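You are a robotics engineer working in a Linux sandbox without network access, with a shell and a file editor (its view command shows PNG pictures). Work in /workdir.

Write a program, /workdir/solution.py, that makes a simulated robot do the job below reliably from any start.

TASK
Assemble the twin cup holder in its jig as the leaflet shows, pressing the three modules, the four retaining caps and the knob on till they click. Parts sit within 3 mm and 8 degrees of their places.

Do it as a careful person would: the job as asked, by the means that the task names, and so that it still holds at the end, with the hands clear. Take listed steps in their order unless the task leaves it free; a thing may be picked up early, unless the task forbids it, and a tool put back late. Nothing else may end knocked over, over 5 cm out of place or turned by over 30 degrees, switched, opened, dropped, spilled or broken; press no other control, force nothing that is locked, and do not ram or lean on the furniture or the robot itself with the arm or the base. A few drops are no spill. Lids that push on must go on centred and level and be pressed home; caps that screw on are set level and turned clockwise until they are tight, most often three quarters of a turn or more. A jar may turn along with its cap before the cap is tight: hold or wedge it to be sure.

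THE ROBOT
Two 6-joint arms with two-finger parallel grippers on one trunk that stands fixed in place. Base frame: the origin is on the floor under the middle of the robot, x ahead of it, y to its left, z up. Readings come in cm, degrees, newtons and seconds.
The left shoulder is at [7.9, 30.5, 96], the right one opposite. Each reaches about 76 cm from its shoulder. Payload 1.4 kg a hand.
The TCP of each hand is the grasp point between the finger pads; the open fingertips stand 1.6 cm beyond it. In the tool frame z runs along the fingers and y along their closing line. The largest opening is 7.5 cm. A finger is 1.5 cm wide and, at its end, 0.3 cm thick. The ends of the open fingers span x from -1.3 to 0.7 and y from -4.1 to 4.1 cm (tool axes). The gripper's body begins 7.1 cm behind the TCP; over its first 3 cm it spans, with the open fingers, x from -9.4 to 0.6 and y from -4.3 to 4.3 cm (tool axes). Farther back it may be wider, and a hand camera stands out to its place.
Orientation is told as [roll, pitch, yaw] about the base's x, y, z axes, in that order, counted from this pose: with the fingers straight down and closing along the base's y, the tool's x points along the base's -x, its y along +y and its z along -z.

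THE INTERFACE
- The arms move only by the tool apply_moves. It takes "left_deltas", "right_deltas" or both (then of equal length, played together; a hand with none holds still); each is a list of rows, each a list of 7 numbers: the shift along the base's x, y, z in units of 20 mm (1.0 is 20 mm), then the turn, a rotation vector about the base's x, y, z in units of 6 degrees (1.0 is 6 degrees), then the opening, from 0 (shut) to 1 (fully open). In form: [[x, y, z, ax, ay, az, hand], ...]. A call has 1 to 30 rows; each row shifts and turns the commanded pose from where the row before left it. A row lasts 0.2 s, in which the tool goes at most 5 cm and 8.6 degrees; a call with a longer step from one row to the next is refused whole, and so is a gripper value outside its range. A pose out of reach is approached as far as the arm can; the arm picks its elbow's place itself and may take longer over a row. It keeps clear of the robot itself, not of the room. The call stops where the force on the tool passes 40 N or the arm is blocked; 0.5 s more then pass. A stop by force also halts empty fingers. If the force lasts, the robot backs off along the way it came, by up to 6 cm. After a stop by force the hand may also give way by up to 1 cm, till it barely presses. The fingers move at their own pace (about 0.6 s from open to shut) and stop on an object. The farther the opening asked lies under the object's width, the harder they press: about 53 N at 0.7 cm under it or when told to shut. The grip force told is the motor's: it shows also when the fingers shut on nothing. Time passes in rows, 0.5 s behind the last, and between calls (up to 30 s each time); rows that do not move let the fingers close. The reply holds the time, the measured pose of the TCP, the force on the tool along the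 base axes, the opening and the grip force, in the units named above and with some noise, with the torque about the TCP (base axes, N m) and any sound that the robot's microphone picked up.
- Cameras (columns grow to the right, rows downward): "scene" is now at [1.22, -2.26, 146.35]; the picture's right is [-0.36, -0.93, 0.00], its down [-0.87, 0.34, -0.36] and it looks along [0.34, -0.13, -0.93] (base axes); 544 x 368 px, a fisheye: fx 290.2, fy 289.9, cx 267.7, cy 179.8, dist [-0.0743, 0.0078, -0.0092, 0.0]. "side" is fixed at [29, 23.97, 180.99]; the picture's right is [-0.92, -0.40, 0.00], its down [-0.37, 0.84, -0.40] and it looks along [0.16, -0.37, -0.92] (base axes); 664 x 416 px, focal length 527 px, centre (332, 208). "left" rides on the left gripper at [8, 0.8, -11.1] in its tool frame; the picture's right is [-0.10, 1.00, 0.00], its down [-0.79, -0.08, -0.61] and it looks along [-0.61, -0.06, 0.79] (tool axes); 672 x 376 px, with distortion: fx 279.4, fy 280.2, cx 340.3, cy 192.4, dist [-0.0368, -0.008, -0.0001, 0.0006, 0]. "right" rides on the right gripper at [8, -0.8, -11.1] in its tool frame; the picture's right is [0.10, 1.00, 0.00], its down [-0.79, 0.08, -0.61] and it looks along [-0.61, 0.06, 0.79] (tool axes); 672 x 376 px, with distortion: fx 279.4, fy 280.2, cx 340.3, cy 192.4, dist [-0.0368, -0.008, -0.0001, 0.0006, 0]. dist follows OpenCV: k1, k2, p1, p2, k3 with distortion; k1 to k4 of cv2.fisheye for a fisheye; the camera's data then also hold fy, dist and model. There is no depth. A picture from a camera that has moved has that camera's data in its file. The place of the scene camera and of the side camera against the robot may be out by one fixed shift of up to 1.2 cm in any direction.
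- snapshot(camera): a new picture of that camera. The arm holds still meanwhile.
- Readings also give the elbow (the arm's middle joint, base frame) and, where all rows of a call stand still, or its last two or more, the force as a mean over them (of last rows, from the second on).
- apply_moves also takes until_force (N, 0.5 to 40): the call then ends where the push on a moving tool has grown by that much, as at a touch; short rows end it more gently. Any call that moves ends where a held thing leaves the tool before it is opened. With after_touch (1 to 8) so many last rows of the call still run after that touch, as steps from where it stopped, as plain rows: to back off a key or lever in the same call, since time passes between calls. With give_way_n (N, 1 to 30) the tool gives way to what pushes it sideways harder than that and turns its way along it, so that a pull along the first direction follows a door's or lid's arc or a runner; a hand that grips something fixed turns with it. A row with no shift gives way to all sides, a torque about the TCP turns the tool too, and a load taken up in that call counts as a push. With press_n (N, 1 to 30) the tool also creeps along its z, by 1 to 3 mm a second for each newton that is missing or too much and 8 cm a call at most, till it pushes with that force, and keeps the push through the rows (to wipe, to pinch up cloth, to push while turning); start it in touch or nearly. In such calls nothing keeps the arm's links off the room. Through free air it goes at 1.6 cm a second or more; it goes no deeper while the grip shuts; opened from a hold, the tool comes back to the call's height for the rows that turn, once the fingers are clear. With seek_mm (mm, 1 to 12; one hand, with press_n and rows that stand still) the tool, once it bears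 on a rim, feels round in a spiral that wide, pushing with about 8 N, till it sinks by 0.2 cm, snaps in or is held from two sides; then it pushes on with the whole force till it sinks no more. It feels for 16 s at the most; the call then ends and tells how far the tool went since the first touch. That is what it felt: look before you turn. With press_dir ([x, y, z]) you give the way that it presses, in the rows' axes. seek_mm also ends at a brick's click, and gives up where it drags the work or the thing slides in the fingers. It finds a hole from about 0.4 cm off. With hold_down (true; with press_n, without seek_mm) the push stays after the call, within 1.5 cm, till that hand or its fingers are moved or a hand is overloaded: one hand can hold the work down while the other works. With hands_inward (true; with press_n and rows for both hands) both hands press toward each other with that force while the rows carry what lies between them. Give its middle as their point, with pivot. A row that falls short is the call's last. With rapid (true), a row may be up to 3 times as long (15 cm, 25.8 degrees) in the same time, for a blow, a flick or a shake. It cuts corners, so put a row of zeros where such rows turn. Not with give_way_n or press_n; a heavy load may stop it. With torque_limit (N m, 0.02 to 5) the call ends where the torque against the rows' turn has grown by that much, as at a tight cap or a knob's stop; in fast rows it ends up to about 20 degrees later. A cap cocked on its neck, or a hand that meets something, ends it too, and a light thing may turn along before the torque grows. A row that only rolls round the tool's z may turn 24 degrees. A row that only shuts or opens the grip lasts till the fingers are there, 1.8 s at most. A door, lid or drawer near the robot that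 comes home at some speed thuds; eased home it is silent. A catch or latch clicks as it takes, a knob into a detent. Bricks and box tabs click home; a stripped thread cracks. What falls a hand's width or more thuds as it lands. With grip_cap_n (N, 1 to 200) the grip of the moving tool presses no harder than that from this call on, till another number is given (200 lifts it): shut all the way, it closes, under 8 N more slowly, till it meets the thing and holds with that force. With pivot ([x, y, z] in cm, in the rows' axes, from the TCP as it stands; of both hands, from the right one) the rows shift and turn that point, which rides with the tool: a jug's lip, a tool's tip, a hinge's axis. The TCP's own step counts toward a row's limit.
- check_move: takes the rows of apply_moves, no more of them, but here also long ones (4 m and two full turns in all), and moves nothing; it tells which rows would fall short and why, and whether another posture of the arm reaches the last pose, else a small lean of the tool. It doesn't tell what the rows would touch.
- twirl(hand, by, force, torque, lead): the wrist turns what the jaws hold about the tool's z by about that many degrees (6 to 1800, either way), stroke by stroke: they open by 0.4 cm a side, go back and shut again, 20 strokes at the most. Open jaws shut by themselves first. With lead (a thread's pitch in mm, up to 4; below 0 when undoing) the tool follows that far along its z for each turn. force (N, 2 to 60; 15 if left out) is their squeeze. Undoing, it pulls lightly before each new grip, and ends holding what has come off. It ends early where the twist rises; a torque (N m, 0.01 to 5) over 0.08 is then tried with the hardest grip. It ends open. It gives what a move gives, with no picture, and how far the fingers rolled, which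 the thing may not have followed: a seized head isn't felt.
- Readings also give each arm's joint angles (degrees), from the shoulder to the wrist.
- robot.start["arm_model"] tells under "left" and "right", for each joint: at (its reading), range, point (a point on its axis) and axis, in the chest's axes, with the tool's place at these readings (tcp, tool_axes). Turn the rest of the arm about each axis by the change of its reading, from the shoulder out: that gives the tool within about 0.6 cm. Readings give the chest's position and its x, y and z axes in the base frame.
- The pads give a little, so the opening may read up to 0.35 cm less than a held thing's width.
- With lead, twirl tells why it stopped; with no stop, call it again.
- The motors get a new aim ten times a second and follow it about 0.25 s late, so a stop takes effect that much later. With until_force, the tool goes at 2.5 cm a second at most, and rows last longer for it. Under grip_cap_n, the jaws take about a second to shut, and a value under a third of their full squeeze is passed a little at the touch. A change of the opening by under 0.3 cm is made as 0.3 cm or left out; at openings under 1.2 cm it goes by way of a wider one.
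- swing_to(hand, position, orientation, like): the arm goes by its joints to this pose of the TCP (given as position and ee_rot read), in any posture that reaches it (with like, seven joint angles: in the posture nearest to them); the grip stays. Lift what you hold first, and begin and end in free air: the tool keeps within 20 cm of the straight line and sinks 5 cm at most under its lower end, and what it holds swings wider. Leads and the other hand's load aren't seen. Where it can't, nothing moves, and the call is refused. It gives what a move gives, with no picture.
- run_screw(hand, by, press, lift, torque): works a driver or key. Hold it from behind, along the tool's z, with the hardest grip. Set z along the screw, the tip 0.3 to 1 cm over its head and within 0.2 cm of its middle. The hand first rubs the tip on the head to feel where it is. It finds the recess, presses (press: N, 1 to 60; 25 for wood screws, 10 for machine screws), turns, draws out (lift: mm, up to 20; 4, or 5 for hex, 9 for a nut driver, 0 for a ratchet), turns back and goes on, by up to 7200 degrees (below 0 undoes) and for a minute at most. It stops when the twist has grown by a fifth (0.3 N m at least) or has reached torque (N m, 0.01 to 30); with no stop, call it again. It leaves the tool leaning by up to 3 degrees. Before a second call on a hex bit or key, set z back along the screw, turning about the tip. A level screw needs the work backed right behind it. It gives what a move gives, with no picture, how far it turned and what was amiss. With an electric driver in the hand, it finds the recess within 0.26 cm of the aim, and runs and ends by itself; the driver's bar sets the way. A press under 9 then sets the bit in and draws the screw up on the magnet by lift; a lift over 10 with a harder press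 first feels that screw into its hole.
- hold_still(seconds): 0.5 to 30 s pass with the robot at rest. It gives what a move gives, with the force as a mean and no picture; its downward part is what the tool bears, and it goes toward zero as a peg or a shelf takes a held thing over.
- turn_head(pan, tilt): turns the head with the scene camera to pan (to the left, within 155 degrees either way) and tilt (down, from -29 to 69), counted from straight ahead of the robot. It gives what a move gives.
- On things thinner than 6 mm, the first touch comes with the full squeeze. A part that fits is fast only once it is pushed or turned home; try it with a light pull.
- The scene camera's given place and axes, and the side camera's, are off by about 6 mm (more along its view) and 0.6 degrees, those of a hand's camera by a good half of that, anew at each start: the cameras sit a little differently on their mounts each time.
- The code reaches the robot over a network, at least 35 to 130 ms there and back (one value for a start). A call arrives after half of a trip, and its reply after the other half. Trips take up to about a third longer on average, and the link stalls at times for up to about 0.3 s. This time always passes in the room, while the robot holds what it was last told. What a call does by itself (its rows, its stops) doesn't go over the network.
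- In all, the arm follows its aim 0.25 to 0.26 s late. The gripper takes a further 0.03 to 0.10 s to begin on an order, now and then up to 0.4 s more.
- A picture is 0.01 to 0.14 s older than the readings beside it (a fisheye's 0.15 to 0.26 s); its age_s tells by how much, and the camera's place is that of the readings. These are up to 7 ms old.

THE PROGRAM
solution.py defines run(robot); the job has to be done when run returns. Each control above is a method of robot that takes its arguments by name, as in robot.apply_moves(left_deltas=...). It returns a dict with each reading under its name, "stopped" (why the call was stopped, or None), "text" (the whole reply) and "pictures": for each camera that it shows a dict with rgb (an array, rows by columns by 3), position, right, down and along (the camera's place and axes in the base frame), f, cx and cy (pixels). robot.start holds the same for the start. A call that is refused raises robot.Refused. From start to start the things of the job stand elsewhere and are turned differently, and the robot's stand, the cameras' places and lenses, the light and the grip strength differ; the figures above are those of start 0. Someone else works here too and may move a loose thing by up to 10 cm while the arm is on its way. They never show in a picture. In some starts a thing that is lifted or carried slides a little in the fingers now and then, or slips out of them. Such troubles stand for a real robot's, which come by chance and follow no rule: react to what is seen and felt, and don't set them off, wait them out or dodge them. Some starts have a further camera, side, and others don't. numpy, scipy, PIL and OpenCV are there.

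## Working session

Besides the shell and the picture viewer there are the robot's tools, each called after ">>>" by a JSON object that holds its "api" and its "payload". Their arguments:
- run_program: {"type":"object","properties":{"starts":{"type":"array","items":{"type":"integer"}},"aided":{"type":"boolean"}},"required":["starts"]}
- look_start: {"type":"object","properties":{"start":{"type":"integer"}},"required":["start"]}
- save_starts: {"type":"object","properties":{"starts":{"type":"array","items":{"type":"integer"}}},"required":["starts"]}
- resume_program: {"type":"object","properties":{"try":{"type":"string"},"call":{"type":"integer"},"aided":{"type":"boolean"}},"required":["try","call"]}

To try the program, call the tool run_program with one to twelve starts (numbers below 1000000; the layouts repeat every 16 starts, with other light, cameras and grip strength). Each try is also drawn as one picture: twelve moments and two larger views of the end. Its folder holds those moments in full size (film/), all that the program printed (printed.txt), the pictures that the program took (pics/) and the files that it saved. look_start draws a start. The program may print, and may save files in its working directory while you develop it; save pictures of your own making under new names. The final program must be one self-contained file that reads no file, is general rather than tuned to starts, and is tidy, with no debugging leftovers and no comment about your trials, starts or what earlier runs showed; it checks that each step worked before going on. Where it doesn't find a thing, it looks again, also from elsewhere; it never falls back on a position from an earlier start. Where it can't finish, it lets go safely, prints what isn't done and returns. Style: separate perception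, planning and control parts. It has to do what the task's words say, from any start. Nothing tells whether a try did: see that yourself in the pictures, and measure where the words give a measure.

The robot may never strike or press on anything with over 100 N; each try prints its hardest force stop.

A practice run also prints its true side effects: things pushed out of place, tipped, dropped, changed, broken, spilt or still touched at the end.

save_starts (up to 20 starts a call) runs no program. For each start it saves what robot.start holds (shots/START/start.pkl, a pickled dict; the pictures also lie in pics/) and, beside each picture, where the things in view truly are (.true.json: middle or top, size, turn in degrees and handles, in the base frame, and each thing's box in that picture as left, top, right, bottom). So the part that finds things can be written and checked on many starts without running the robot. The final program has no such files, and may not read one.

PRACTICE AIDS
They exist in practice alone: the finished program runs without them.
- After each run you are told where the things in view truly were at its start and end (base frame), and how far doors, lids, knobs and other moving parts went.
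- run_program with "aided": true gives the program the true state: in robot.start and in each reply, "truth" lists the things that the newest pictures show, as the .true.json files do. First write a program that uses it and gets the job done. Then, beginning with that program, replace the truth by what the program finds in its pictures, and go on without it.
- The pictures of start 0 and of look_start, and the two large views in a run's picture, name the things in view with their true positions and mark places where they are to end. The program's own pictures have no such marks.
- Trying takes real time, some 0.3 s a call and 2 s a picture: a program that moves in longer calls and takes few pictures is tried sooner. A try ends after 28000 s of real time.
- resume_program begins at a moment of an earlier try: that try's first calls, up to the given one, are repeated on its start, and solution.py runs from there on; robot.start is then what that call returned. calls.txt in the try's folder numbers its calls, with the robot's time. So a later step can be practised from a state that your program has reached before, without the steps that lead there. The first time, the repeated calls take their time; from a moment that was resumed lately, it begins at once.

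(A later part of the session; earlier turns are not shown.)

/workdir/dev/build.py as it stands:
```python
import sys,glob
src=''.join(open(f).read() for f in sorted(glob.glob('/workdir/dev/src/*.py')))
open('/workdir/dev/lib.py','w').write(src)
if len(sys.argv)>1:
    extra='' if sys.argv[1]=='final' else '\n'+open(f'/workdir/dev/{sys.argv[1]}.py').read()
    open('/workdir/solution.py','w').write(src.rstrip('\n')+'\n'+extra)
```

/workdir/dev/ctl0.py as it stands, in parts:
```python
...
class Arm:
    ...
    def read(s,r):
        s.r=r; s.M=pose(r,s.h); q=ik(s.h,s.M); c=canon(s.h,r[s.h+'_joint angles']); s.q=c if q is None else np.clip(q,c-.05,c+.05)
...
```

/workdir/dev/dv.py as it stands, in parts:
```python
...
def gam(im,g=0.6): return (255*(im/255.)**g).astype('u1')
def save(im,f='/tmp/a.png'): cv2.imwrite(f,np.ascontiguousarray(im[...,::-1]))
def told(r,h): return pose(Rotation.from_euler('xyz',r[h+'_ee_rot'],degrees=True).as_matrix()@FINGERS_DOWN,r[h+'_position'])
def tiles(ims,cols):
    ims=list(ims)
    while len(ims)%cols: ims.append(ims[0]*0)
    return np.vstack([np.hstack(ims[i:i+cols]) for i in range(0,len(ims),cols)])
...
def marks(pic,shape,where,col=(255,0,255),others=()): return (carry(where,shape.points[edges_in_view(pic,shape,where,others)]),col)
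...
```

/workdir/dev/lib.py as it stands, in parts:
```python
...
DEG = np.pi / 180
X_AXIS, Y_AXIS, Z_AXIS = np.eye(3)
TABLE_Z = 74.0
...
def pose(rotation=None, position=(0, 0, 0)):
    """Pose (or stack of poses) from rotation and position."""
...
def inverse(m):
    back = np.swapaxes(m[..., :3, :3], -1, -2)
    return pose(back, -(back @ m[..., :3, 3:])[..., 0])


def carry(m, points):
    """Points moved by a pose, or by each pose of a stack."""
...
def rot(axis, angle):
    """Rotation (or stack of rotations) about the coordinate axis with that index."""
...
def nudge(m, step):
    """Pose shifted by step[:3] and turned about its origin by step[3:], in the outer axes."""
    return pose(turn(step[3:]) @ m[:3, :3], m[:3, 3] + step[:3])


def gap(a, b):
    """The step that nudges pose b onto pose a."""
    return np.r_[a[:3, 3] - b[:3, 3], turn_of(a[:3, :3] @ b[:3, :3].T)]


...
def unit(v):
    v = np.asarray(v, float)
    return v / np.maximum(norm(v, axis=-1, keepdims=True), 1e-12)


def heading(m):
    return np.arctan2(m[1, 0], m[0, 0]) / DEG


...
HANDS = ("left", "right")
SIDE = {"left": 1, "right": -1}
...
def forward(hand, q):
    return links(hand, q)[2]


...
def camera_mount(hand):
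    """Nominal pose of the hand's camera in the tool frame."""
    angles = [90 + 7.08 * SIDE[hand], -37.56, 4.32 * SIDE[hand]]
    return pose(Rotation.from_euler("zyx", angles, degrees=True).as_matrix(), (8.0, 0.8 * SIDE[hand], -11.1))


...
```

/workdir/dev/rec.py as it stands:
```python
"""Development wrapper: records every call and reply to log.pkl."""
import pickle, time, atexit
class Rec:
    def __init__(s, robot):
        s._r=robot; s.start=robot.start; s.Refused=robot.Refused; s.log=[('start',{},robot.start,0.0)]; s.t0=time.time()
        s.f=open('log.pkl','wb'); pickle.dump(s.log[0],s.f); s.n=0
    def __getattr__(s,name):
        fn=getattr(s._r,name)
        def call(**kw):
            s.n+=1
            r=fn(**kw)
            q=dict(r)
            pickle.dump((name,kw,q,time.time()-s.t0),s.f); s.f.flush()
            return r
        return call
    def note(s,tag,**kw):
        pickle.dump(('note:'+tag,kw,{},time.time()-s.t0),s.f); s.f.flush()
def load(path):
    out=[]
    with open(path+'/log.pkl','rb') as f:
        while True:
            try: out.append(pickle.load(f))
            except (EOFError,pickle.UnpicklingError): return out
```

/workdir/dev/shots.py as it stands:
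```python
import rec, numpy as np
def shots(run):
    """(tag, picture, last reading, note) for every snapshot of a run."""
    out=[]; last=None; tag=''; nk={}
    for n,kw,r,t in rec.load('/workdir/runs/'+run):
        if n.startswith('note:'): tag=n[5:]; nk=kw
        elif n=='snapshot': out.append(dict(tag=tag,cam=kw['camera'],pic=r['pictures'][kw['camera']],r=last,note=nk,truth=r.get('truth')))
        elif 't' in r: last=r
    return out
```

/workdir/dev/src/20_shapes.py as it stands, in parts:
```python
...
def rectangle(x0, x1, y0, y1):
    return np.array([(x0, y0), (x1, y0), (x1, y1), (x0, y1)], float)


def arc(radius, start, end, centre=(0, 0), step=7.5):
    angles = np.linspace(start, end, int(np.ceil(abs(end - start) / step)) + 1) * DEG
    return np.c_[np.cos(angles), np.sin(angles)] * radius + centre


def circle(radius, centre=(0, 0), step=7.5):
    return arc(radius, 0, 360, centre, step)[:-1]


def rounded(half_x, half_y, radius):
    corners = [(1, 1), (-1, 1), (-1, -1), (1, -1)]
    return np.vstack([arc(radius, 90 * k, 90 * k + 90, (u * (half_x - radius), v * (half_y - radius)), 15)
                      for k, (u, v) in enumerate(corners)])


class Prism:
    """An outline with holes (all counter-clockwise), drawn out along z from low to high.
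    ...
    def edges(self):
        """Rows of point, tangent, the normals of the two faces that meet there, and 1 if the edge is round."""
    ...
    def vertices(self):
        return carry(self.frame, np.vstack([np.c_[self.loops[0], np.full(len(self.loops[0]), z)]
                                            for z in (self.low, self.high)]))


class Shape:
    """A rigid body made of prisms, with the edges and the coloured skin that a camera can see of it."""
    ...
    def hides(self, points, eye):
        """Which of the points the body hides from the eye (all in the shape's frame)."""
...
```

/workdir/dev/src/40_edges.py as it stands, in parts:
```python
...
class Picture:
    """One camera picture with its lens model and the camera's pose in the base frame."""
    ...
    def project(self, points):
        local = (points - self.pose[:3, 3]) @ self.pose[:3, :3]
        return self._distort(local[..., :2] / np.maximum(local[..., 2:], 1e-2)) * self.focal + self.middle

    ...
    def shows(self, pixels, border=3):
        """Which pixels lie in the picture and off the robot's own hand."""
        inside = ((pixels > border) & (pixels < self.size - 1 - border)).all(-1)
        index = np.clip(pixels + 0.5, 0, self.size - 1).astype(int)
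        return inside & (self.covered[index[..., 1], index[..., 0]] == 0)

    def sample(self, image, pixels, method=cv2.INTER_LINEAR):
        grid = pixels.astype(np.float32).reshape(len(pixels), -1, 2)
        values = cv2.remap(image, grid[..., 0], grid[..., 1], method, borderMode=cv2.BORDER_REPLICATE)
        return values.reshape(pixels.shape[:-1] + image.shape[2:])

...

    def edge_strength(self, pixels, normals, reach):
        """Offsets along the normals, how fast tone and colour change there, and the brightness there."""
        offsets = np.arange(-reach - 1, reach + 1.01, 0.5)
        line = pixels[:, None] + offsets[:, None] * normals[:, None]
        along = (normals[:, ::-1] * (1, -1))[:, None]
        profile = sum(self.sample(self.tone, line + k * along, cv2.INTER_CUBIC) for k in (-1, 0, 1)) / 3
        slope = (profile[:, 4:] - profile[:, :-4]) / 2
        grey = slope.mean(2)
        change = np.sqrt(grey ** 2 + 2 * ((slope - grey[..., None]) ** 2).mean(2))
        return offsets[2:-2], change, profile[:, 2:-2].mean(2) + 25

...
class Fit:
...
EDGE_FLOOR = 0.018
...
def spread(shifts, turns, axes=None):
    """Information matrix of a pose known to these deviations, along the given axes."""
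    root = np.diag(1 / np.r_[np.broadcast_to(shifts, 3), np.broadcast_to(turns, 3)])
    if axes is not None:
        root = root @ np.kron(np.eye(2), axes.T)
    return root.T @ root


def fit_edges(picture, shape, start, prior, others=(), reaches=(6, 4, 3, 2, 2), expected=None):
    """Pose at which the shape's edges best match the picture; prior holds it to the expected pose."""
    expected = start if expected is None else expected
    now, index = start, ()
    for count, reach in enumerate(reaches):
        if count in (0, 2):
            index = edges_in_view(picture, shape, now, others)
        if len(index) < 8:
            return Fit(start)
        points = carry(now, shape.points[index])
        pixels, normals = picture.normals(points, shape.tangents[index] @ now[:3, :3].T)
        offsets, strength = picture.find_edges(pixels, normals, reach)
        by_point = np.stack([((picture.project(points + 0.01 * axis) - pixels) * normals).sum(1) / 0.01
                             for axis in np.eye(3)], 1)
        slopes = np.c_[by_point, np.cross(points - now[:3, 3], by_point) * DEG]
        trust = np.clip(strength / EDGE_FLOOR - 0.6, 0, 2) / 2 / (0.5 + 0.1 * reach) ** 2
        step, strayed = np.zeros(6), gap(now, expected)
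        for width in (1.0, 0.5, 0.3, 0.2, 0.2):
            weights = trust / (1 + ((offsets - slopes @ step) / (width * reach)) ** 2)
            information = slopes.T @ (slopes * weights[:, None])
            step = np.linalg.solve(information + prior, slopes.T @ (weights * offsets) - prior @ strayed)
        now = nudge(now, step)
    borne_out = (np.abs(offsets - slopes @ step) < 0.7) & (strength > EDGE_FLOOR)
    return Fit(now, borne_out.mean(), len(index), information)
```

View /tmp/a.png

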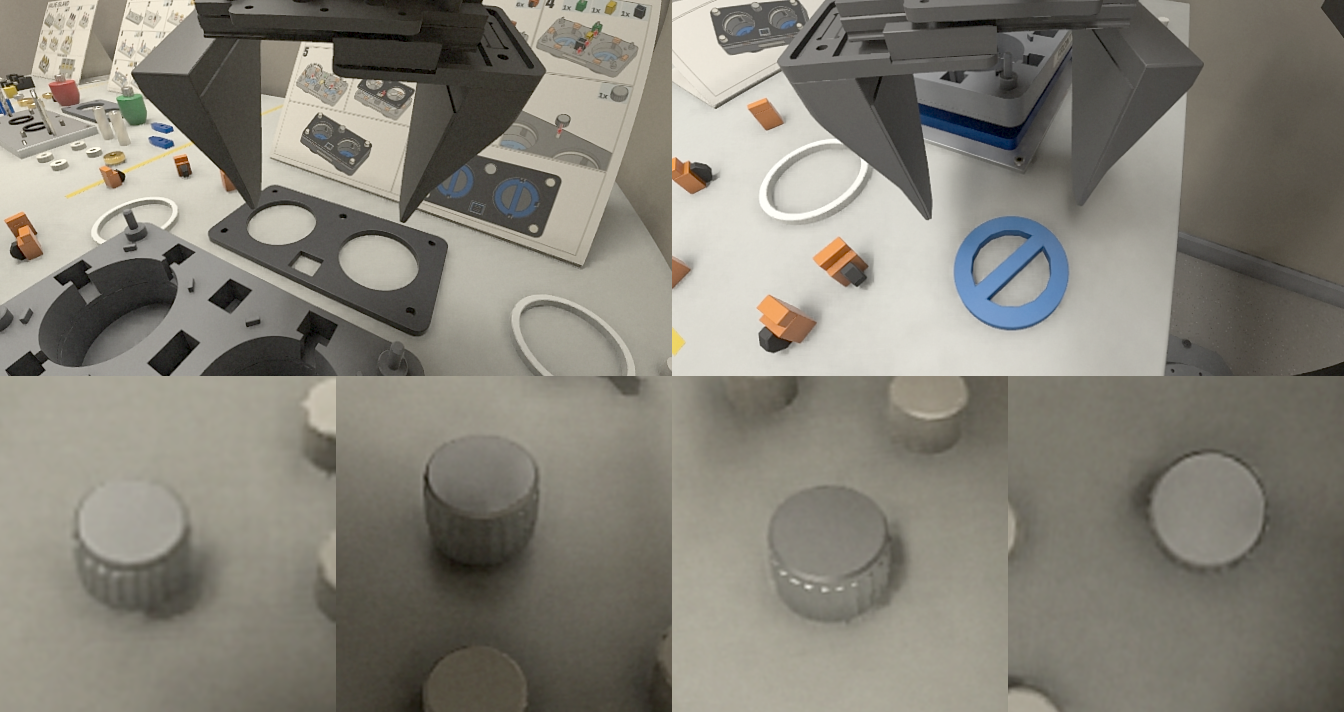

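```bash
cd /workdir/dev; cat > t.py <<'EOF'
from dv import *
np.set_printoptions(precision=3)
for h in HANDS:
    G=[]
    for st in range(16):
        r=pickle.load(open(f'/workdir/shots/{st}/start.pkl','rb')); p=Picture(r['pictures'][h]); G.append(gap(inverse(told(r,h))@p.pose,camera_mount(h)))
    print(h,np.mean(G,0),np.std(G,0))
print(r['pictures']['left']['position'],r['pictures']['left']['right'],r['left_position'],r['left_ee_rot'],r['left_joint angles'],list(r), {k:v for k,v in r['pictures']['left'].items() if k!='rgb'})
for run in ('005_start0','006_start0'):
  for h in HANDS:
    G=[gap(inverse(told(s['r'],h))@Picture(s['pic']).pose,camera_mount(h)) for s in shots(run) if s['cam']==h]
    if G: print(h,np.mean(G,0),np.std(G,0))
for st in range(16):
    r=pickle.load(open(f'/workdir/shots/{st}/start.pkl','rb')); print(st,r['head pan, tilt'],r['left_position'],r['right_position'],r['chest position'],r['pictures']['right']['f'],r['pictures']['scene']['f'],list(r['pictures']))
L=rec.load('/workdir/runs/006_start0'); print(L[-1][0],L[-1][2]['text'])
EOF
time python t.py
```

```text
left [ 0.026 -0.014 -0.054  0.02   0.027 -0.01 ] [0.026 0.039 0.02  0.059 0.057 0.062]
right [ 0.066  0.008  0.024 -0.     0.026  0.006] [0.062 0.068 0.027 0.053 0.044 0.062]
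[ 23.47  12.1  110.13] [0.107 0.994 0.007] [31.57, 11.35, 99.01] [0.3, -0.4, -0.5] [32.2, 17.9, 0.0, 81.5, 80.5, 90.5, 31.7] ['stopped', 'text', 't', 'left_position', 'left_ee_rot', 'left_wrist_force', 'left_ft_torque', 'left_width', 'left_finger_force', 'left_joint angles', 'left_elbow', 'right_position', 'right_ee_rot', 'right_wrist_force', 'right_ft_torque', 'right_width', 'right_finger_force', 'right_joint angles', 'right_elbow', 'chest position', 'chest axes', 'head pan, tilt', 'pictures', 'arm_model'] {'position': array([ 23.47,  12.1 , 110.13]), 'right': array([0.107, 0.994, 0.007]), 'down': array([ 0.782, -0.089,  0.616]), 'along': array([ 0.613, -0.061, -0.787]), 'f': 279.4, 'cx': 340.3, 'cy': 192.4, 'fy': 280.2, 'dist': array([-0.037, -0.008, -0.   ,  0.001,  0.   ]), 'model': 'radial', 'age_s': 0.045}
right [-0.003 -0.009  0.041  0.001 -0.025 -0.014] [0.043 0.059 0.03  0.07  0.055 0.033]
left [ 0.036 -0.017 -0.064 -0.039 -0.034  0.002] [0.023 0.024 0.022 0.069 0.058 0.043]
right [-0.041 -0.05   0.043 -0.02  -0.055 -0.067] [0.014 0.017 0.009 0.012 0.016 0.001]
0 [-21.2, 68.8] [30.7, 37.69, 99.01] [29.45, -33.87, 99.01] [-0.0, 0.01, 96.0] 279.4 290.2 ['scene', 'right', 'left', 'side']
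1 [-14.2, 38.2] [30.33, 13.83, 99.07] [26.26, -7.91, 99.08] [-0.0, 0.0, 96.0] 279.4 290.2 ['scene', 'right', 'left', 'side']
2 [16.1, 42.9] [31.46, 11.31, 99.1] [28.29, -17.36, 102.11] [-0.0, 0.0, 96.02] 279.4 290.2 ['scene', 'right', 'left', 'side']
3 [-20.8, 67.5] [30.89, 12.6, 98.98] [28.6, -17.09, 98.91] [-0.01, -0.02, 95.99] 279.4 290.2 ['scene', 'right', 'left', 'side']
4 [13.9, 68.8] [25.3, 47.24, 98.78] [30.5, -14.06, 99.03] [0.0, 0.0, 96.01] 279.4 290.2 ['scene', 'right', 'left', 'side']
5 [-3.6, 51.7] [29.22, 41.49, 98.59] [33.34, -21.35, 99.04] [0.01, 0.0, 96.01] 279.4 290.2 ['scene', 'right', 'left', 'side']
6 [-4.7, 52.0] [27.7, 44.3, 98.82] [33.38, -21.08, 98.97] [0.0, -0.02, 95.99] 279.4 290.2 ['scene', 'right', 'left', 'side']
7 [-21.0, 53.7] [28.16, 43.03, 98.78] [28.91, -16.73, 98.98] [0.0, 0.01, 96.01] 279.4 290.2 ['scene', 'right', 'left', 'side']
8 [17.3, 68.8] [29.28, 41.92, 98.81] [32.92, -21.7, 99.04] [0.01, 0.01, 95.98] 279.4 290.2 ['scene', 'right', 'left', 'side']
9 [1.5, 68.8] [30.42, 13.16, 99.11] [30.61, -12.71, 99.02] [-0.0, -0.01, 96.0] 279.4 290.2 ['scene', 'right', 'left', 'side']
10 [-20.2, 50.2] [30.03, 39.97, 99.0] [27.1, -19.33, 103.17] [-0.01, -0.0, 96.0] 279.4 290.2 ['scene', 'right', 'left', 'side']
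11 [-11.0, 41.4] [31.11, 11.7, 99.14] [30.3, -13.58, 101.12] [0.01, -0.0, 96.02] 279.4 290.2 ['scene', 'right', 'left', 'side']
12 [-10.0, 62.5] [29.3, 41.39, 98.72] [29.42, -26.33, 98.99] [0.01, -0.01, 96.0] 279.4 290.2 ['scene', 'right', 'left', 'side']
13 [7.1, 36.9] [26.39, 6.66, 99.2] [30.35, -13.68, 99.06] [-0.0, 0.0, 96.01] 279.4 290.2 ['scene', 'right', 'left', 'side']
14 [11.6, 42.5] [27.57, 44.05, 98.66] [32.76, -21.8, 99.0] [-0.01, -0.01, 96.0] 279.4 290.2 ['scene', 'right', 'left', 'side']
15 [2.6, 68.8] [31.57, 11.35, 99.01] [33.25, -21.28, 99.02] [0.01, 0.01, 96.0] 279.4 290.2 ['scene', 'right', 'left', 'side']
apply_moves t: 144.7
left_position: [39.47, 25.33, 94.95]
left_ee_rot: [0.2, -9.6, 0.1]
left_wrist_force: [1.0, -0.2, -0.1]
left_ft_torque: [-0.01, -0.06, -0.05]
left_width: 7.5
left_finger_force: 0.0
left_joint angles: [7.7, 15.3, 0.0, 93.2, 62.0, 91.5, 7.7]
left_elbow: [14.92, 28.81, 121.49]
right_position: [47.89, -34.8, 77.29]
right_ee_rot: [0.3, -13.0, 0.1]
right_wrist_force: [0.8, -0.8, -2.2]
right_ft_torque: [-0.04, -0.05, -0.05]
right_width: 0.0
right_finger_force: 37.2
right_joint angles: [-6.5, 42.7, 0.0, 94.1, 30.3, 88.2, -6.5]
right_elbow: [25.79, -32.3, 115.4]
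right joints allow a turn about the tool's z of: [130.0, -110.0]
chest position: [-0.0, 0.01, 96.0]
chest axes: [[1.0, 0.0, 0.0], [0.0, 1.0, 0.0], [0.0, 0.0, 1.0]]
head pan, tilt: [-21.2, 68.8]
real	0m0.404s
user	0m0.471s
sys	0m0.126s
```

```bash
cd /workdir/dev; cat > t.py <<'EOF'
from dv import *
np.set_printoptions(precision=3)
def canon(h,j): s=SIDE[h]; return np.array([-s*j[0],j[1],j[3],j[4],s*(j[5]-90),s*j[6]])
def rep(n,G): G=np.array(G); print(n,len(G),G.mean(0),G.std(0))
for h in HANDS:
    A=[];B=[];C=[]
    for st in range(16):
        r=pickle.load(open(f'/workdir/shots/{st}/start.pkl','rb')); p=Picture(r['pictures'][h]); F=forward(h,canon(h,r[h+'_joint angles']))
        A.append(gap(told(r,h),F)); B.append(gap(p.pose@inverse(camera_mount(h)),F)); C.append(gap(p.pose@inverse(camera_mount(h)),told(r,h)))
    rep(h+' tool-fk',A); rep(h+' cam-fk',B); rep(h+' cam-tool',C)
for run in ('005_start0','006_start0'):
  for h in HANDS:
    S=[s for s in shots(run) if s['cam']==h]
    if not S: continue
    F=[forward(h,canon(h,s['r'][h+'_joint angles'])) for s in S]
    rep(run+h+' tool-fk',[gap(told(s['r'],h),f) for s,f in zip(S,F)])
    rep(run+h+' cam-fk',[gap(Picture(s['pic']).pose@inverse(camera_mount(h)),f) for s,f in zip(S,F)])
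    rep(run+h+' cam-tool',[gap(Picture(s['pic']).pose@inverse(camera_mount(h)),told(s['r'],h)) for s,f in zip(S,F)])
    rep(run+h+' tool-fk(tool frame)',[gap(inverse(f)@told(s['r'],h),np.eye(4)) for s,f in zip(S,F)])
    rep(run+h+' cam-fk(tool frame)',[gap(inverse(f)@Picture(s['pic']).pose@inverse(camera_mount(h)),np.eye(4)) for s,f in zip(S,F)])
S=shots('005_start0')
for s in S[49:54]: print(s['r']['right_position'],s['r']['right_ee_rot'],s['r']['right_joint angles'],s['pic']['position'],s['pic']['along'])
EOF
time python t.py
```

```text
left tool-fk 16 [ 0.006 -0.011 -0.001 -0.009 -0.014 -0.017] [0.022 0.017 0.027 0.049 0.065 0.053]
left cam-fk 16 [-0.025 -0.028  0.05  -0.028  0.012 -0.006] [0.029 0.042 0.027 0.057 0.063 0.077]
left cam-tool 16 [-0.031 -0.017  0.051 -0.02   0.027  0.011] [0.026 0.042 0.022 0.059 0.057 0.061]
right tool-fk 16 [-0.017 -0.016 -0.007 -0.013  0.016 -0.032] [0.024 0.013 0.025 0.022 0.061 0.058]
right cam-fk 16 [-0.088 -0.009 -0.035 -0.013  0.041 -0.038] [0.058 0.064 0.036 0.049 0.067 0.054]
right cam-tool 16 [-0.071  0.007 -0.028  0.     0.026 -0.006] [0.066 0.068 0.028 0.053 0.044 0.062]
005_start0right tool-fk 54 [-0.006  0.007 -0.005  0.007 -0.002  0.008] [0.026 0.027 0.029 0.038 0.058 0.043]
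005_start0right cam-fk 54 [ 0.071 -0.021 -0.031 -0.006 -0.081  0.025] [0.034 0.049 0.034 0.042 0.05  0.04 ]
005_start0right cam-tool 54 [ 0.077 -0.029 -0.026 -0.013 -0.078  0.017] [0.026 0.031 0.022 0.035 0.034 0.029]
005_start0right tool-fk(tool frame) 54 [ 0.018  0.002 -0.001  0.001  0.005 -0.006] [0.028 0.026 0.025 0.052 0.045 0.044]
005_start0right cam-fk(tool frame) 54 [ 0.011 -0.006  0.037  0.002 -0.02  -0.019] [0.054 0.077 0.029 0.082 0.054 0.051]
006_start0left tool-fk 9 [ 0.004  0.014 -0.016 -0.021 -0.008  0.023] [0.032 0.018 0.034 0.021 0.067 0.042]
006_start0left cam-fk 9 [-0.038  0.057  0.028 -0.021 -0.088  0.053] [0.024 0.038 0.035 0.052 0.055 0.027]
006_start0left cam-tool 9 [-0.041  0.043  0.044  0.    -0.08   0.03 ] [0.016 0.028 0.006 0.053 0.041 0.028]
006_start0left tool-fk(tool frame) 9 [ 0.023  0.012  0.005 -0.005 -0.019 -0.024] [0.039 0.02  0.019 0.039 0.057 0.045]
006_start0left cam-fk(tool frame) 9 [ 0.052  0.002 -0.063 -0.044 -0.053 -0.021] [0.034 0.02  0.021 0.079 0.057 0.053]
006_start0right tool-fk 3 [-0.034  0.008 -0.049 -0.01   0.066 -0.03 ] [0.044 0.038 0.027 0.049 0.059 0.027]
006_start0right cam-fk 3 [ 0.031 -0.022 -0.067 -0.004  0.01   0.039] [0.038 0.037 0.022 0.053 0.059 0.032]
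006_start0right cam-tool 3 [ 0.065 -0.03  -0.018  0.007 -0.056  0.069] [0.006 0.012 0.008 0.004 0.017 0.005]
006_start0right tool-fk(tool frame) 3 [0.051 0.013 0.034 0.006 0.072 0.027] [0.05  0.032 0.013 0.037 0.065 0.019]
006_start0right cam-fk(tool frame) 3 [ 0.001 -0.024  0.069 -0.014  0.018 -0.04 ] [0.046 0.04  0.014 0.048 0.064 0.02 ]
[39.86, -40.02, 89.72] [0.1, -9.7, -0.3] [-15.9, 20.5, 0.0, 98.4, 51.7, 87.3, -15.4] [ 30.15 -40.8   99.26] [ 0.736  0.058 -0.675]
[39.84, -40.07, 89.72] [-0.1, -9.7, -0.3] [-15.9, 20.5, 0.0, 98.5, 51.7, 87.5, -15.4] [ 30.13 -40.82  99.25] [ 0.735  0.055 -0.676]
[39.82, -40.08, 89.67] [0.0, -9.7, -0.3] [-15.9, 20.4, 0.0, 98.5, 51.7, 87.4, -15.4] [ 30.12 -40.83  99.26] [ 0.735  0.056 -0.675]
[39.81, -40.09, 89.68] [0.0, -9.7, -0.3] [-15.9, 20.4, 0.0, 98.5, 51.7, 87.4, -15.4] [ 30.11 -40.84  99.26] [ 0.735  0.055 -0.675]
[39.8, -40.1, 89.68] [0.0, -9.7, -0.3] [-15.9, 20.4, 0.0, 98.5, 51.7, 87.4, -15.4] [ 30.1  -40.85  99.26] [ 0.735  0.055 -0.675]
real	0m0.491s
user	0m0.530s
sys	0m0.131s
```

```bash
cd /workdir/dev; cat > src/30_parts.py <<'EOF'
# ======================================================================================
# Models: the cup holder
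# ======================================================================================
# The housing's frame lies in the middle of its top face: x to the right, y to the back, z up.
# A part's frame lies in the middle of its underside, as it stands when fitted.

HOUSING_TOP = TABLE_Z + 6.7
WELL_X, WELL_RADIUS, WELL_DEPTH, POCKET_DEPTH = 5.7, 3.7, 5.0, 2.05
POSTS = [(x, y) for y in (4.4, -4.4) for x in (-10.0, 10.0)]
POCKET_ANGLES = {-1: (90, 180, 270), 1: (0, 90, 270)}
UPRIGHT_PROFILE = pose(rot(0, 90))      # lets a prism's outline stand in the x-z plane


def well_outline(side):
    half = [(3.673, 0.447), (4.055, 0.447), (4.055, 0.933), (5.445, 0.933)]
    pocket = np.array([(x, -y) for x, y in half] + half[::-1])
    pieces = []
    for angle in (0, 90, 180, 270):
        flat = rot(2, angle)[:2, :2]
        pieces.append(pocket @ flat.T if angle in POCKET_ANGLES[side] else flat[:, :1].T * WELL_RADIUS)
        pieces.append(arc(WELL_RADIUS, angle + 12, angle + 78))
    return np.vstack(pieces) + (side * WELL_X, 0)


def housing_shape():
    outline = rounded(11.6, 5.9, 1.2)
    holes = [well_outline(-1), well_outline(1), rectangle(-0.735, 0.735, -1.035, 1.035),
             rectangle(-0.93, 0.93, 3.07, 4.93), rectangle(-1.24, 1.24, -5.04, -2.96)]
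    wells = [circle(WELL_RADIUS, (x, 0)) for x in (-WELL_X, WELL_X)]
    floor = TABLE_Z - HOUSING_TOP
    prisms = [Prism(outline, -POCKET_DEPTH, 0, "grey", holes, spacing=0.25),
              Prism(outline, -WELL_DEPTH, -POCKET_DEPTH, "grey", wells),
              Prism(outline, floor, -WELL_DEPTH, "grey"),
              Prism(rectangle(-13.6, 13.6, -7.9, 7.9), floor, floor + 1.0, "grey")]
    for place in POSTS:
        prisms += [Prism(circle(0.68, place), 0, 0.8, "grey"), Prism(circle(0.3, place), 0.8, 2.5, "grey")]
    for x, angle in itertools.product((-WELL_X, WELL_X), (45, 135, 225, 315)):
        prisms.append(Prism(rectangle(4.42, 4.67, -0.35, 0.35), 0, 0.4, "grey", frame=pose(rot(2, angle), (x, 0, 0))))
    return Stencil(*prisms)


def mat_shape():
    half_moon = arc(2.4, -77.5, 77.5)
    return Shape(Prism(circle(3.55), 0, 0.9, "blue", [half_moon, -half_moon]))


def finger_shape():
    body = [(-0.65, 0), (0.65, 0), (0.65, 2.05), (0.15, 2.05), (0.15, 2.86), (-0.65, 2.86)]
    return Shape(Prism(body, -0.9, 0.9, "orange", frame=UPRIGHT_PROFILE),
                 Prism(circle(0.92, (0.75, 1.03), 30), -0.39, 0.39, "dark", frame=UPRIGHT_PROFILE))


def dimmer_shape():
    return Shape(Prism(rectangle(-0.9, 0.9, -0.9, 0.9), 0, 2.86, "green", bevel=0.1),
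                 Prism(circle(0.25), 2.86, 4.6, "plain"))


def lamp_shape():
    return Shape(Prism(rectangle(-0.7, 0.7, -1.0, 1.0), 0, 2.86, "yellow", bevel=0.1),
                 Prism(rectangle(-0.75, 0.75, -0.25, 0.25), 2.2, 2.65, "plain"))


def charger_shape():
    return Shape(Prism(rectangle(-1.2, 1.2, -1.0, 1.0), 0, 4.0, "dark", bevel=0.1),
                 Prism(rectangle(-0.7, 0.7, -0.5, 0.5), 4.0, 4.05, "blue"))


def ring_shape():
    return Shape(Prism(circle(4.35), 0, 0.8, "plain", [circle(3.7)]))


def bezel_shape():
    holes = [circle(3.75, (x, 0)) for x in (-WELL_X, WELL_X)] + [circle(0.45, place) for place in POSTS]
    holes += [circle(0.45, (0, 4)), rectangle(-1.35, 1.35, -5.15, -2.85)]
    return Shape(Prism(rounded(11.6, 5.9, 1.2), 0, 0.8, "dark", holes, spacing=0.25))


def cap_shape():
    return Shape(Prism(circle(0.8), 0, 1.2, "plain", spacing=0.15))


def knob_shape():
    return Shape(Prism(circle(1.05), 0, 1.5, "plain", spacing=0.15))


HOUSING = housing_shape()
EOF
python - <<'EOF'
s=open('src/20_shapes.py').read()
s=s.rstrip('\n')+'''


class Stencil(Shape):
    """A body that is matched in pictures by the upper rims of its first prism alone."""

    def __init__(self, *prisms):
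        self.prisms = prisms
        rows = prisms[0].edges()
        rows = rows[rows[:, 11] > 0.9]
        self.points, self.tangents = rows[:, :3], rows[:, 3:6]
        self.vertices = np.vstack([p.vertices() for p in prisms])

    def seen_edges(self, eye):
        return np.arange(len(self.points))


'''
open('src/20_shapes.py','w').write(s)
s=open('src/25_robot.py').read()
s=s.rstrip('\n')+'''


# Outlines of one finger in the tool frame, with the jaws shut: the outer edge of the face toward
# the camera, and the far edge of the gripping face.
FINGER_FRONT = np.array([(0.57, y, z) for y, z in ((0.31, 1.3), (0.49, 0.3), (0.65, -0.7), (0.96, -1.7),
                                                   (1.4, -2.7), (1.81, -3.7), (2.23, -4.7), (2.54, -5.7))])
FINGER_BACK = np.array([(-0.75, 0, 1.3), (-1.29, 0, 0.7), (-1.8, 0, 0.12), (-2.7, 0.07, -0.82),
                        (-3.46, 0.12, -1.67), (-4.1, 0.16, -2.37)])
FINGER_CORNERS = np.vstack([FINGER_FRONT, FINGER_BACK, [(x, y, 1.6) for x in (0.6, -0.5) for y in (0, 0.27)],
                            [(0.6, 0, -2.0), (-5.6, 0.2, -3.0), (-5.6, 1.5, -7.0), (0.6, 0.3, -7.0), (0.6, 2.7, -7.0),
                             (1.0, 2.7, -7.0)]])


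def on_both_fingers(points, opening):
    """The points of one shut finger, on either finger at that opening."""
    opened = points + (0, opening / 2, 0)
    return np.stack([opened, opened * (1, -1, 1)])


'''
open('src/25_robot.py','w').write(s)
EOF
cat > src/45_search.py <<'EOF'
# ======================================================================================
# Perception: searching for outlines
# ======================================================================================

class PlanView:
    """A picture as seen from straight above on a level plane, and the edges in it."""

    def __init__(self, picture, low, high, height, cell):
        self.low, self.cell = np.asarray(low, float), cell
        xs, ys = (np.arange(a, b, cell) for a, b in zip(low, high))
        self.points = np.stack(np.broadcast_arrays(xs[None], ys[:, None], height), -1)
        self.pixels = picture.project(self.points)
        self.valid = picture.shows(self.pixels, 1).astype(np.float32)
        self.grey = picture.sample(picture.tone, self.pixels).mean(2)

    def edge_field(self, blur, full=0.04):
        """Each cell's edge as a vector at twice its angle, of length one at full contrast."""
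        tone = cv2.GaussianBlur(np.log(self.grey + 25), (0, 0), blur)
        across, down = (cv2.Sobel(tone, -1, *order) * (blur / 8) for order in ((1, 0), (0, 1)))
        square = across ** 2 + down ** 2
        scale = self.valid / (square + full ** 2)
        return (across ** 2 - down ** 2) * scale, 2 * across * down * scale

    def match(self, field, points, tangents):
        """How well the edges bear out an outline whose origin lies at each cell, from -1 to 1."""
        half = int(np.abs(points[:, :2]).max() / self.cell) + 2
        cells = np.rint(points[:, :2] / self.cell).astype(int) + half
        angle = 2 * np.arctan2(tangents[:, 0], -tangents[:, 1])
        sums = []
        for image, weights in zip((*field, self.valid), (np.cos(angle), np.sin(angle), 1.0)):
            kernel = np.zeros((2 * half + 1,) * 2, np.float32)
            np.add.at(kernel, (cells[:, 1], cells[:, 0]), weights)
            sums.append(cv2.filter2D(image, -1, kernel, borderType=cv2.BORDER_CONSTANT))
        return (sums[0] + sums[1]) / np.maximum(sums[2], 0.6 * len(points))

    def peaks(self, score, floor, apart, most):
        """The points and scores of the highest separate peaks."""
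        size = 2 * int(apart / self.cell) + 1
        rows, columns = np.nonzero((score == cv2.dilate(score, np.ones((size, size), np.uint8))) & (score > floor))
        order = np.argsort(-score[rows, columns])[:most]
        return [(self.points[rows[k], columns[k]], score[rows[k], columns[k]]) for k in order]


def search_outline(picture, shape, low, high, levels, yaws, cell, most=3):
    """The likeliest level poses of a shape, by the rims of its top face, with that face at one of the levels."""
    top = shape.prisms[0].high
    rim = (np.abs(shape.points[:, 2] - top) < 1e-3)
    found = []
    for level in levels:
        view = PlanView(picture, low, high, level, cell)
        field = view.edge_field(1.3)
        for yaw in yaws:
            turned = rot(2, yaw)
            score = view.match(field, shape.points[rim] @ turned.T, shape.tangents[rim] @ turned.T)
            found += [(value, pose(turned, point - top * Z_AXIS)) for point, value in view.peaks(score, 0, 3, 1)]
    found.sort(key=lambda item: -item[0])
    return found[:most]


def fit_housing(picture, expected, doubt, hiders=()):
    """The housing's pose in a picture whose camera is known to about doubt (cm, at the housing)."""
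    prior = spread(2 * doubt + 0.2, 3 * doubt + 0.5)
    best = fit_edges(picture, HOUSING, expected, prior, hiders) if doubt < 0.6 else Fit(expected)
    if best.support < 0.6:
        reach = 14 + 2 * doubt
        levels = expected[2, 3] + np.array([0, -0.8, 0.8]) * doubt
        yaws = heading(expected) + np.linspace(-3, 3, 5) * min(doubt, 3)
        for _, start in search_outline(picture, HOUSING, expected[:2, 3] - reach, expected[:2, 3] + reach,
                                       levels, yaws, 0.25):
            fit = fit_edges(picture, HOUSING, start, prior, hiders, (10, 8, 6, 4, 3, 2, 2))
            best = max(best, fit, key=lambda f: f.support)
    return best


def fit_camera_mount(picture, mount, opening):
    """The camera's pose in the tool frame, from the outlines of the dark fingers against what lies behind."""
    pieces = [(a + (b - a) * t, unit(b - a), outward) for line, outward in ((FINGER_FRONT, 1), (FINGER_BACK, -1))
              for a, b in zip(line, line[1:]) for t in (0.125, 0.375, 0.625, 0.875)]
    points, tangents, outward = (np.array(column) for column in zip(*pieces))
    points = on_both_fingers(points, opening).reshape(-1, 3)
    tangents, outward = on_both_fingers(tangents, 0).reshape(-1, 3), np.r_[outward, -outward]
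    prior, now, grey = spread(0.3, 0.25), mount, picture.tone.mean(2)
    for reach in (16, 10, 6, 3, 2, 2):
        picture.pose = now
        pixels, normals = picture.normals(points, tangents)
        normals *= np.sign(((picture.project(points + 0.01 * outward[:, None] * Y_AXIS) - pixels) * normals)
                           .sum(1, keepdims=True))
        offsets = np.arange(-reach - 1, reach + 1.01, 0.25)
        profile = picture.sample(grey, pixels[:, None] + offsets[:, None] * normals[:, None], cv2.INTER_CUBIC)
        rise, offsets = profile[:, 8:] - profile[:, :-8], offsets[4:-4]
        best = (rise * np.exp(-0.5 * (offsets / reach) ** 2)).argmax(1)
        by_point = -picture.slopes(points, normals)
        slopes = np.c_[by_point, np.cross(points - now[:3, 3], by_point) * DEG]
        trust = (rise.max(1) > 12) / 0.5 ** 2
        step, information = robust_step(slopes, offsets[best], trust, reach, prior, gap(now, mount))
        now = nudge(now, step)
    return Fit(now, np.mean((np.abs(offsets[best] - slopes @ step) < 0.7) & (trust > 0)), len(points), information)


EOF
python - <<'EOF'
s=open('/workdir/dev/src/40_edges.py').read()
s=s.replace('''    def edge_strength(self''','''    def slopes(self, points, normals):
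        """Pixels that each point moves along its normal for each cm along the base axes."""
        pixels = self.project(points)
        return np.stack([((self.project(points + 0.01 * axis) - pixels) * normals).sum(1) / 0.01
                         for axis in np.eye(3)], 1)

    def cover_hand(self, tool, opening):
        """Marks the pixels that the camera's own gripper hides."""
        body = np.array(list(itertools.product((1.2, -9.0), (-4.5, 4.5), (-5.9, -9.0))))
        for corners in (*on_both_fingers(FINGER_CORNERS, opening), body):
            outline = cv2.convexHull(np.int32(np.clip(self.project(carry(tool, corners)), -2000, 2000)))
            cv2.fillConvexPoly(self.covered, outline, 1)
        self.covered = cv2.dilate(self.covered, np.ones((5, 5), np.uint8))

    def edge_strength(self''')
s=s.replace('''def fit_edges(''','''def robust_step(slopes, offsets, trust, reach, prior, strayed):
    """The step that best explains the offsets that agree with each other, and its information matrix."""
    step = np.zeros(6)
    for width in (1.0, 0.5, 0.3, 0.2, 0.2):
        weights = trust / (1 + ((offsets - slopes @ step) / (width * reach)) ** 2)
        information = slopes.T @ (slopes * weights[:, None])
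        step = np.linalg.solve(information + prior, slopes.T @ (weights * offsets) - prior @ strayed)
    return step, information


def fit_edges(''')
a=s.index('        by_point = np.stack([((picture.project'); b=s.index('        now = nudge(now, step)')
s=s[:a]+'''        by_point = picture.slopes(points, normals)
        slopes = np.c_[by_point, np.cross(points - now[:3, 3], by_point) * DEG]
        trust = np.clip(strength / EDGE_FLOOR - 0.6, 0, 2) / 2 / (0.5 + 0.1 * reach) ** 2
        step, information = robust_step(slopes, offsets, trust, reach, prior, gap(now, expected))
'''+s[b:]
open('/workdir/dev/src/40_edges.py','w').write(s)
EOF
python build.py; cat > t.py <<'EOF'
from dv import *
ims=[]
for st in range(16):
    r=pickle.load(open(f'/workdir/shots/{st}/start.pkl','rb')); p=Picture(r['pictures']['scene']); t=time.time()
    F=search_outline(p,HOUSING,(25,-55),(80,40),[HOUSING_TOP],np.arange(-120,-59,4),.3)
    f=fit_edges(p,HOUSING,F[0][1],spread([1,1,.1],[.3,.3,5]),reaches=(3,2,2)); H=f.pose
    o=f'{st} {F[0][0]:.2f} {H[:3,3]} {heading(H):.1f} {f.support:.2f} {time.time()-t:.2f}s |'
    for h in HANDS:
        q=Picture(r['pictures'][h]); m=fit_camera_mount(q,camera_mount(h),7.5); q.pose=told(r,h)@m.pose; q.cover_hand(told(r,h),7.5); t=time.time()
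        g=fit_housing(q,H,2.5); o+=f' m{m.support:.2f} {gap(m.pose,camera_mount(h))[:3]} h {g.support:.2f} {g.count} {time.time()-t:.1f}s'
        if st in (1,2):
            im=gam(q.rgb); im[q.covered>0,0]=160
            for u in q.project(marks(q,HOUSING,g.pose)[0]): cv2.circle(im,(int(u[0]),int(u[1])),0,(0,255,0),-1)
            ims.append(im[::-1,::-1])
    print(o)
save(tiles(ims,2))
EOF
time python t.py
```

```text
0 0.58 [ 50.77 -16.47  80.37] -89.4 0.84 0.13s | m0.95 [0.01 0.03 0.48] h 0.96 472 0.1s m0.88 [ 0.01 -0.15  0.18] h 0.97 320 0.1s
1 0.26 [35.24 -1.25 80.76] -89.4 0.38 0.12s | m0.85 [ 0.16 -0.07 -0.06] h 0.75 321 0.1s m0.83 [ 0.25  0.21 -0.51] h 0.95 554 0.1s
2 0.63 [49.98 -6.95 80.51] -89.9 0.93 0.13s | m0.80 [-0.31 -0.32  0.02] h 0.95 316 0.1s m0.88 [-0.58  0.29  0.15] h 0.97 491 0.1s
3 0.43 [ 49.78 -12.79  80.52] -90.1 0.71 0.13s | m0.85 [ 0.23  0.14 -0.1 ] h 0.94 416 0.1s m0.91 [ 0.06 -0.02 -0.12] h 0.94 547 0.1s
4 0.48 [50.1  -5.71 80.48] -90.7 0.75 0.13s | m0.96 [ 0.05 -0.14 -0.09] h 0.46 618 0.1s m0.88 [-0.03  0.07  0.28] h 0.98 487 0.1s
5 0.59 [ 50.85 -12.25  80.57] -89.6 0.88 0.12s | m0.96 [-0.14  0.32  0.15] h 0.94 445 0.1s m0.81 [-0.16 -0.01  0.06] h 0.95 469 0.1s
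6 0.56 [ 48.97 -11.62  80.59] -90.4 0.82 0.13s | m0.96 [-0.03  0.4   0.41] h 0.90 464 0.1s m0.84 [ 0.41 -0.25 -0.14] h 0.96 536 0.1s
7 0.47 [ 64.78 -15.22  80.58] -93.4 0.44 0.12s | m0.97 [-0.13  0.16 -0.33] h 0.91 557 0.1s m0.86 [ 0.04  0.14 -0.16] h 0.97 557 0.1s
8 0.61 [ 49.79 -13.08  80.37] -89.8 0.88 0.12s | m0.93 [ 0.4  -0.13 -0.14] h 0.83 469 0.1s m0.80 [-0.13 -0.58 -0.1 ] h 0.99 445 0.1s
9 0.41 [ 48.86 -12.31  80.49] -89.8 0.60 0.13s | m0.91 [ 0.03 -0.26  0.07] h 0.95 438 0.1s m0.85 [ 0.52  0.23 -0.14] h 0.99 518 0.1s
10 0.41 [ 63.17 -21.32  80.55] -91.4 0.47 0.13s | m0.97 [-0.38  0.01  0.32] h 0.60 663 0.1s m0.85 [-0.09  0.3   0.52] h 0.98 551 0.1s
11 0.39 [ 64.83 -12.17  80.56] -85.9 0.47 0.13s | m0.90 [ 0.35 -0.22 -0.46] h 0.95 426 0.1s m0.86 [ 0.25  0.06 -0.8 ] h 0.97 544 0.1s
12 0.59 [ 49.51 -11.9   80.4 ] -89.8 0.81 0.12s | m0.97 [ 0.08  0.31 -0.31] h 0.92 617 0.1s m0.91 [-0.17 -0.05  0.38] h 0.89 351 0.1s
13 0.35 [ 51.51 -13.59  80.63] -90.7 0.68 0.13s | m0.78 [-0.04  0.01  0.09] h 0.92 265 0.1s m0.85 [ 0.1  -0.14  0.  ] h 0.98 532 0.1s
14 0.62 [48.34 -7.51 80.37] -90.4 0.85 0.13s | m0.94 [-0.59 -0.03  0.36] h 0.86 661 0.1s m0.83 [ 0.58  0.46 -0.59] h 0.94 417 0.1s
15 0.58 [ 50.71 -10.87  80.67] -90.3 0.83 0.13s | m0.89 [-0.15 -0.1   0.38] h 0.96 424 0.1s m0.79 [ 0.01  0.01 -0.28] h 0.96 495 0.1s
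real	0m6.773s
user	0m6.780s
sys	0m0.108s
```

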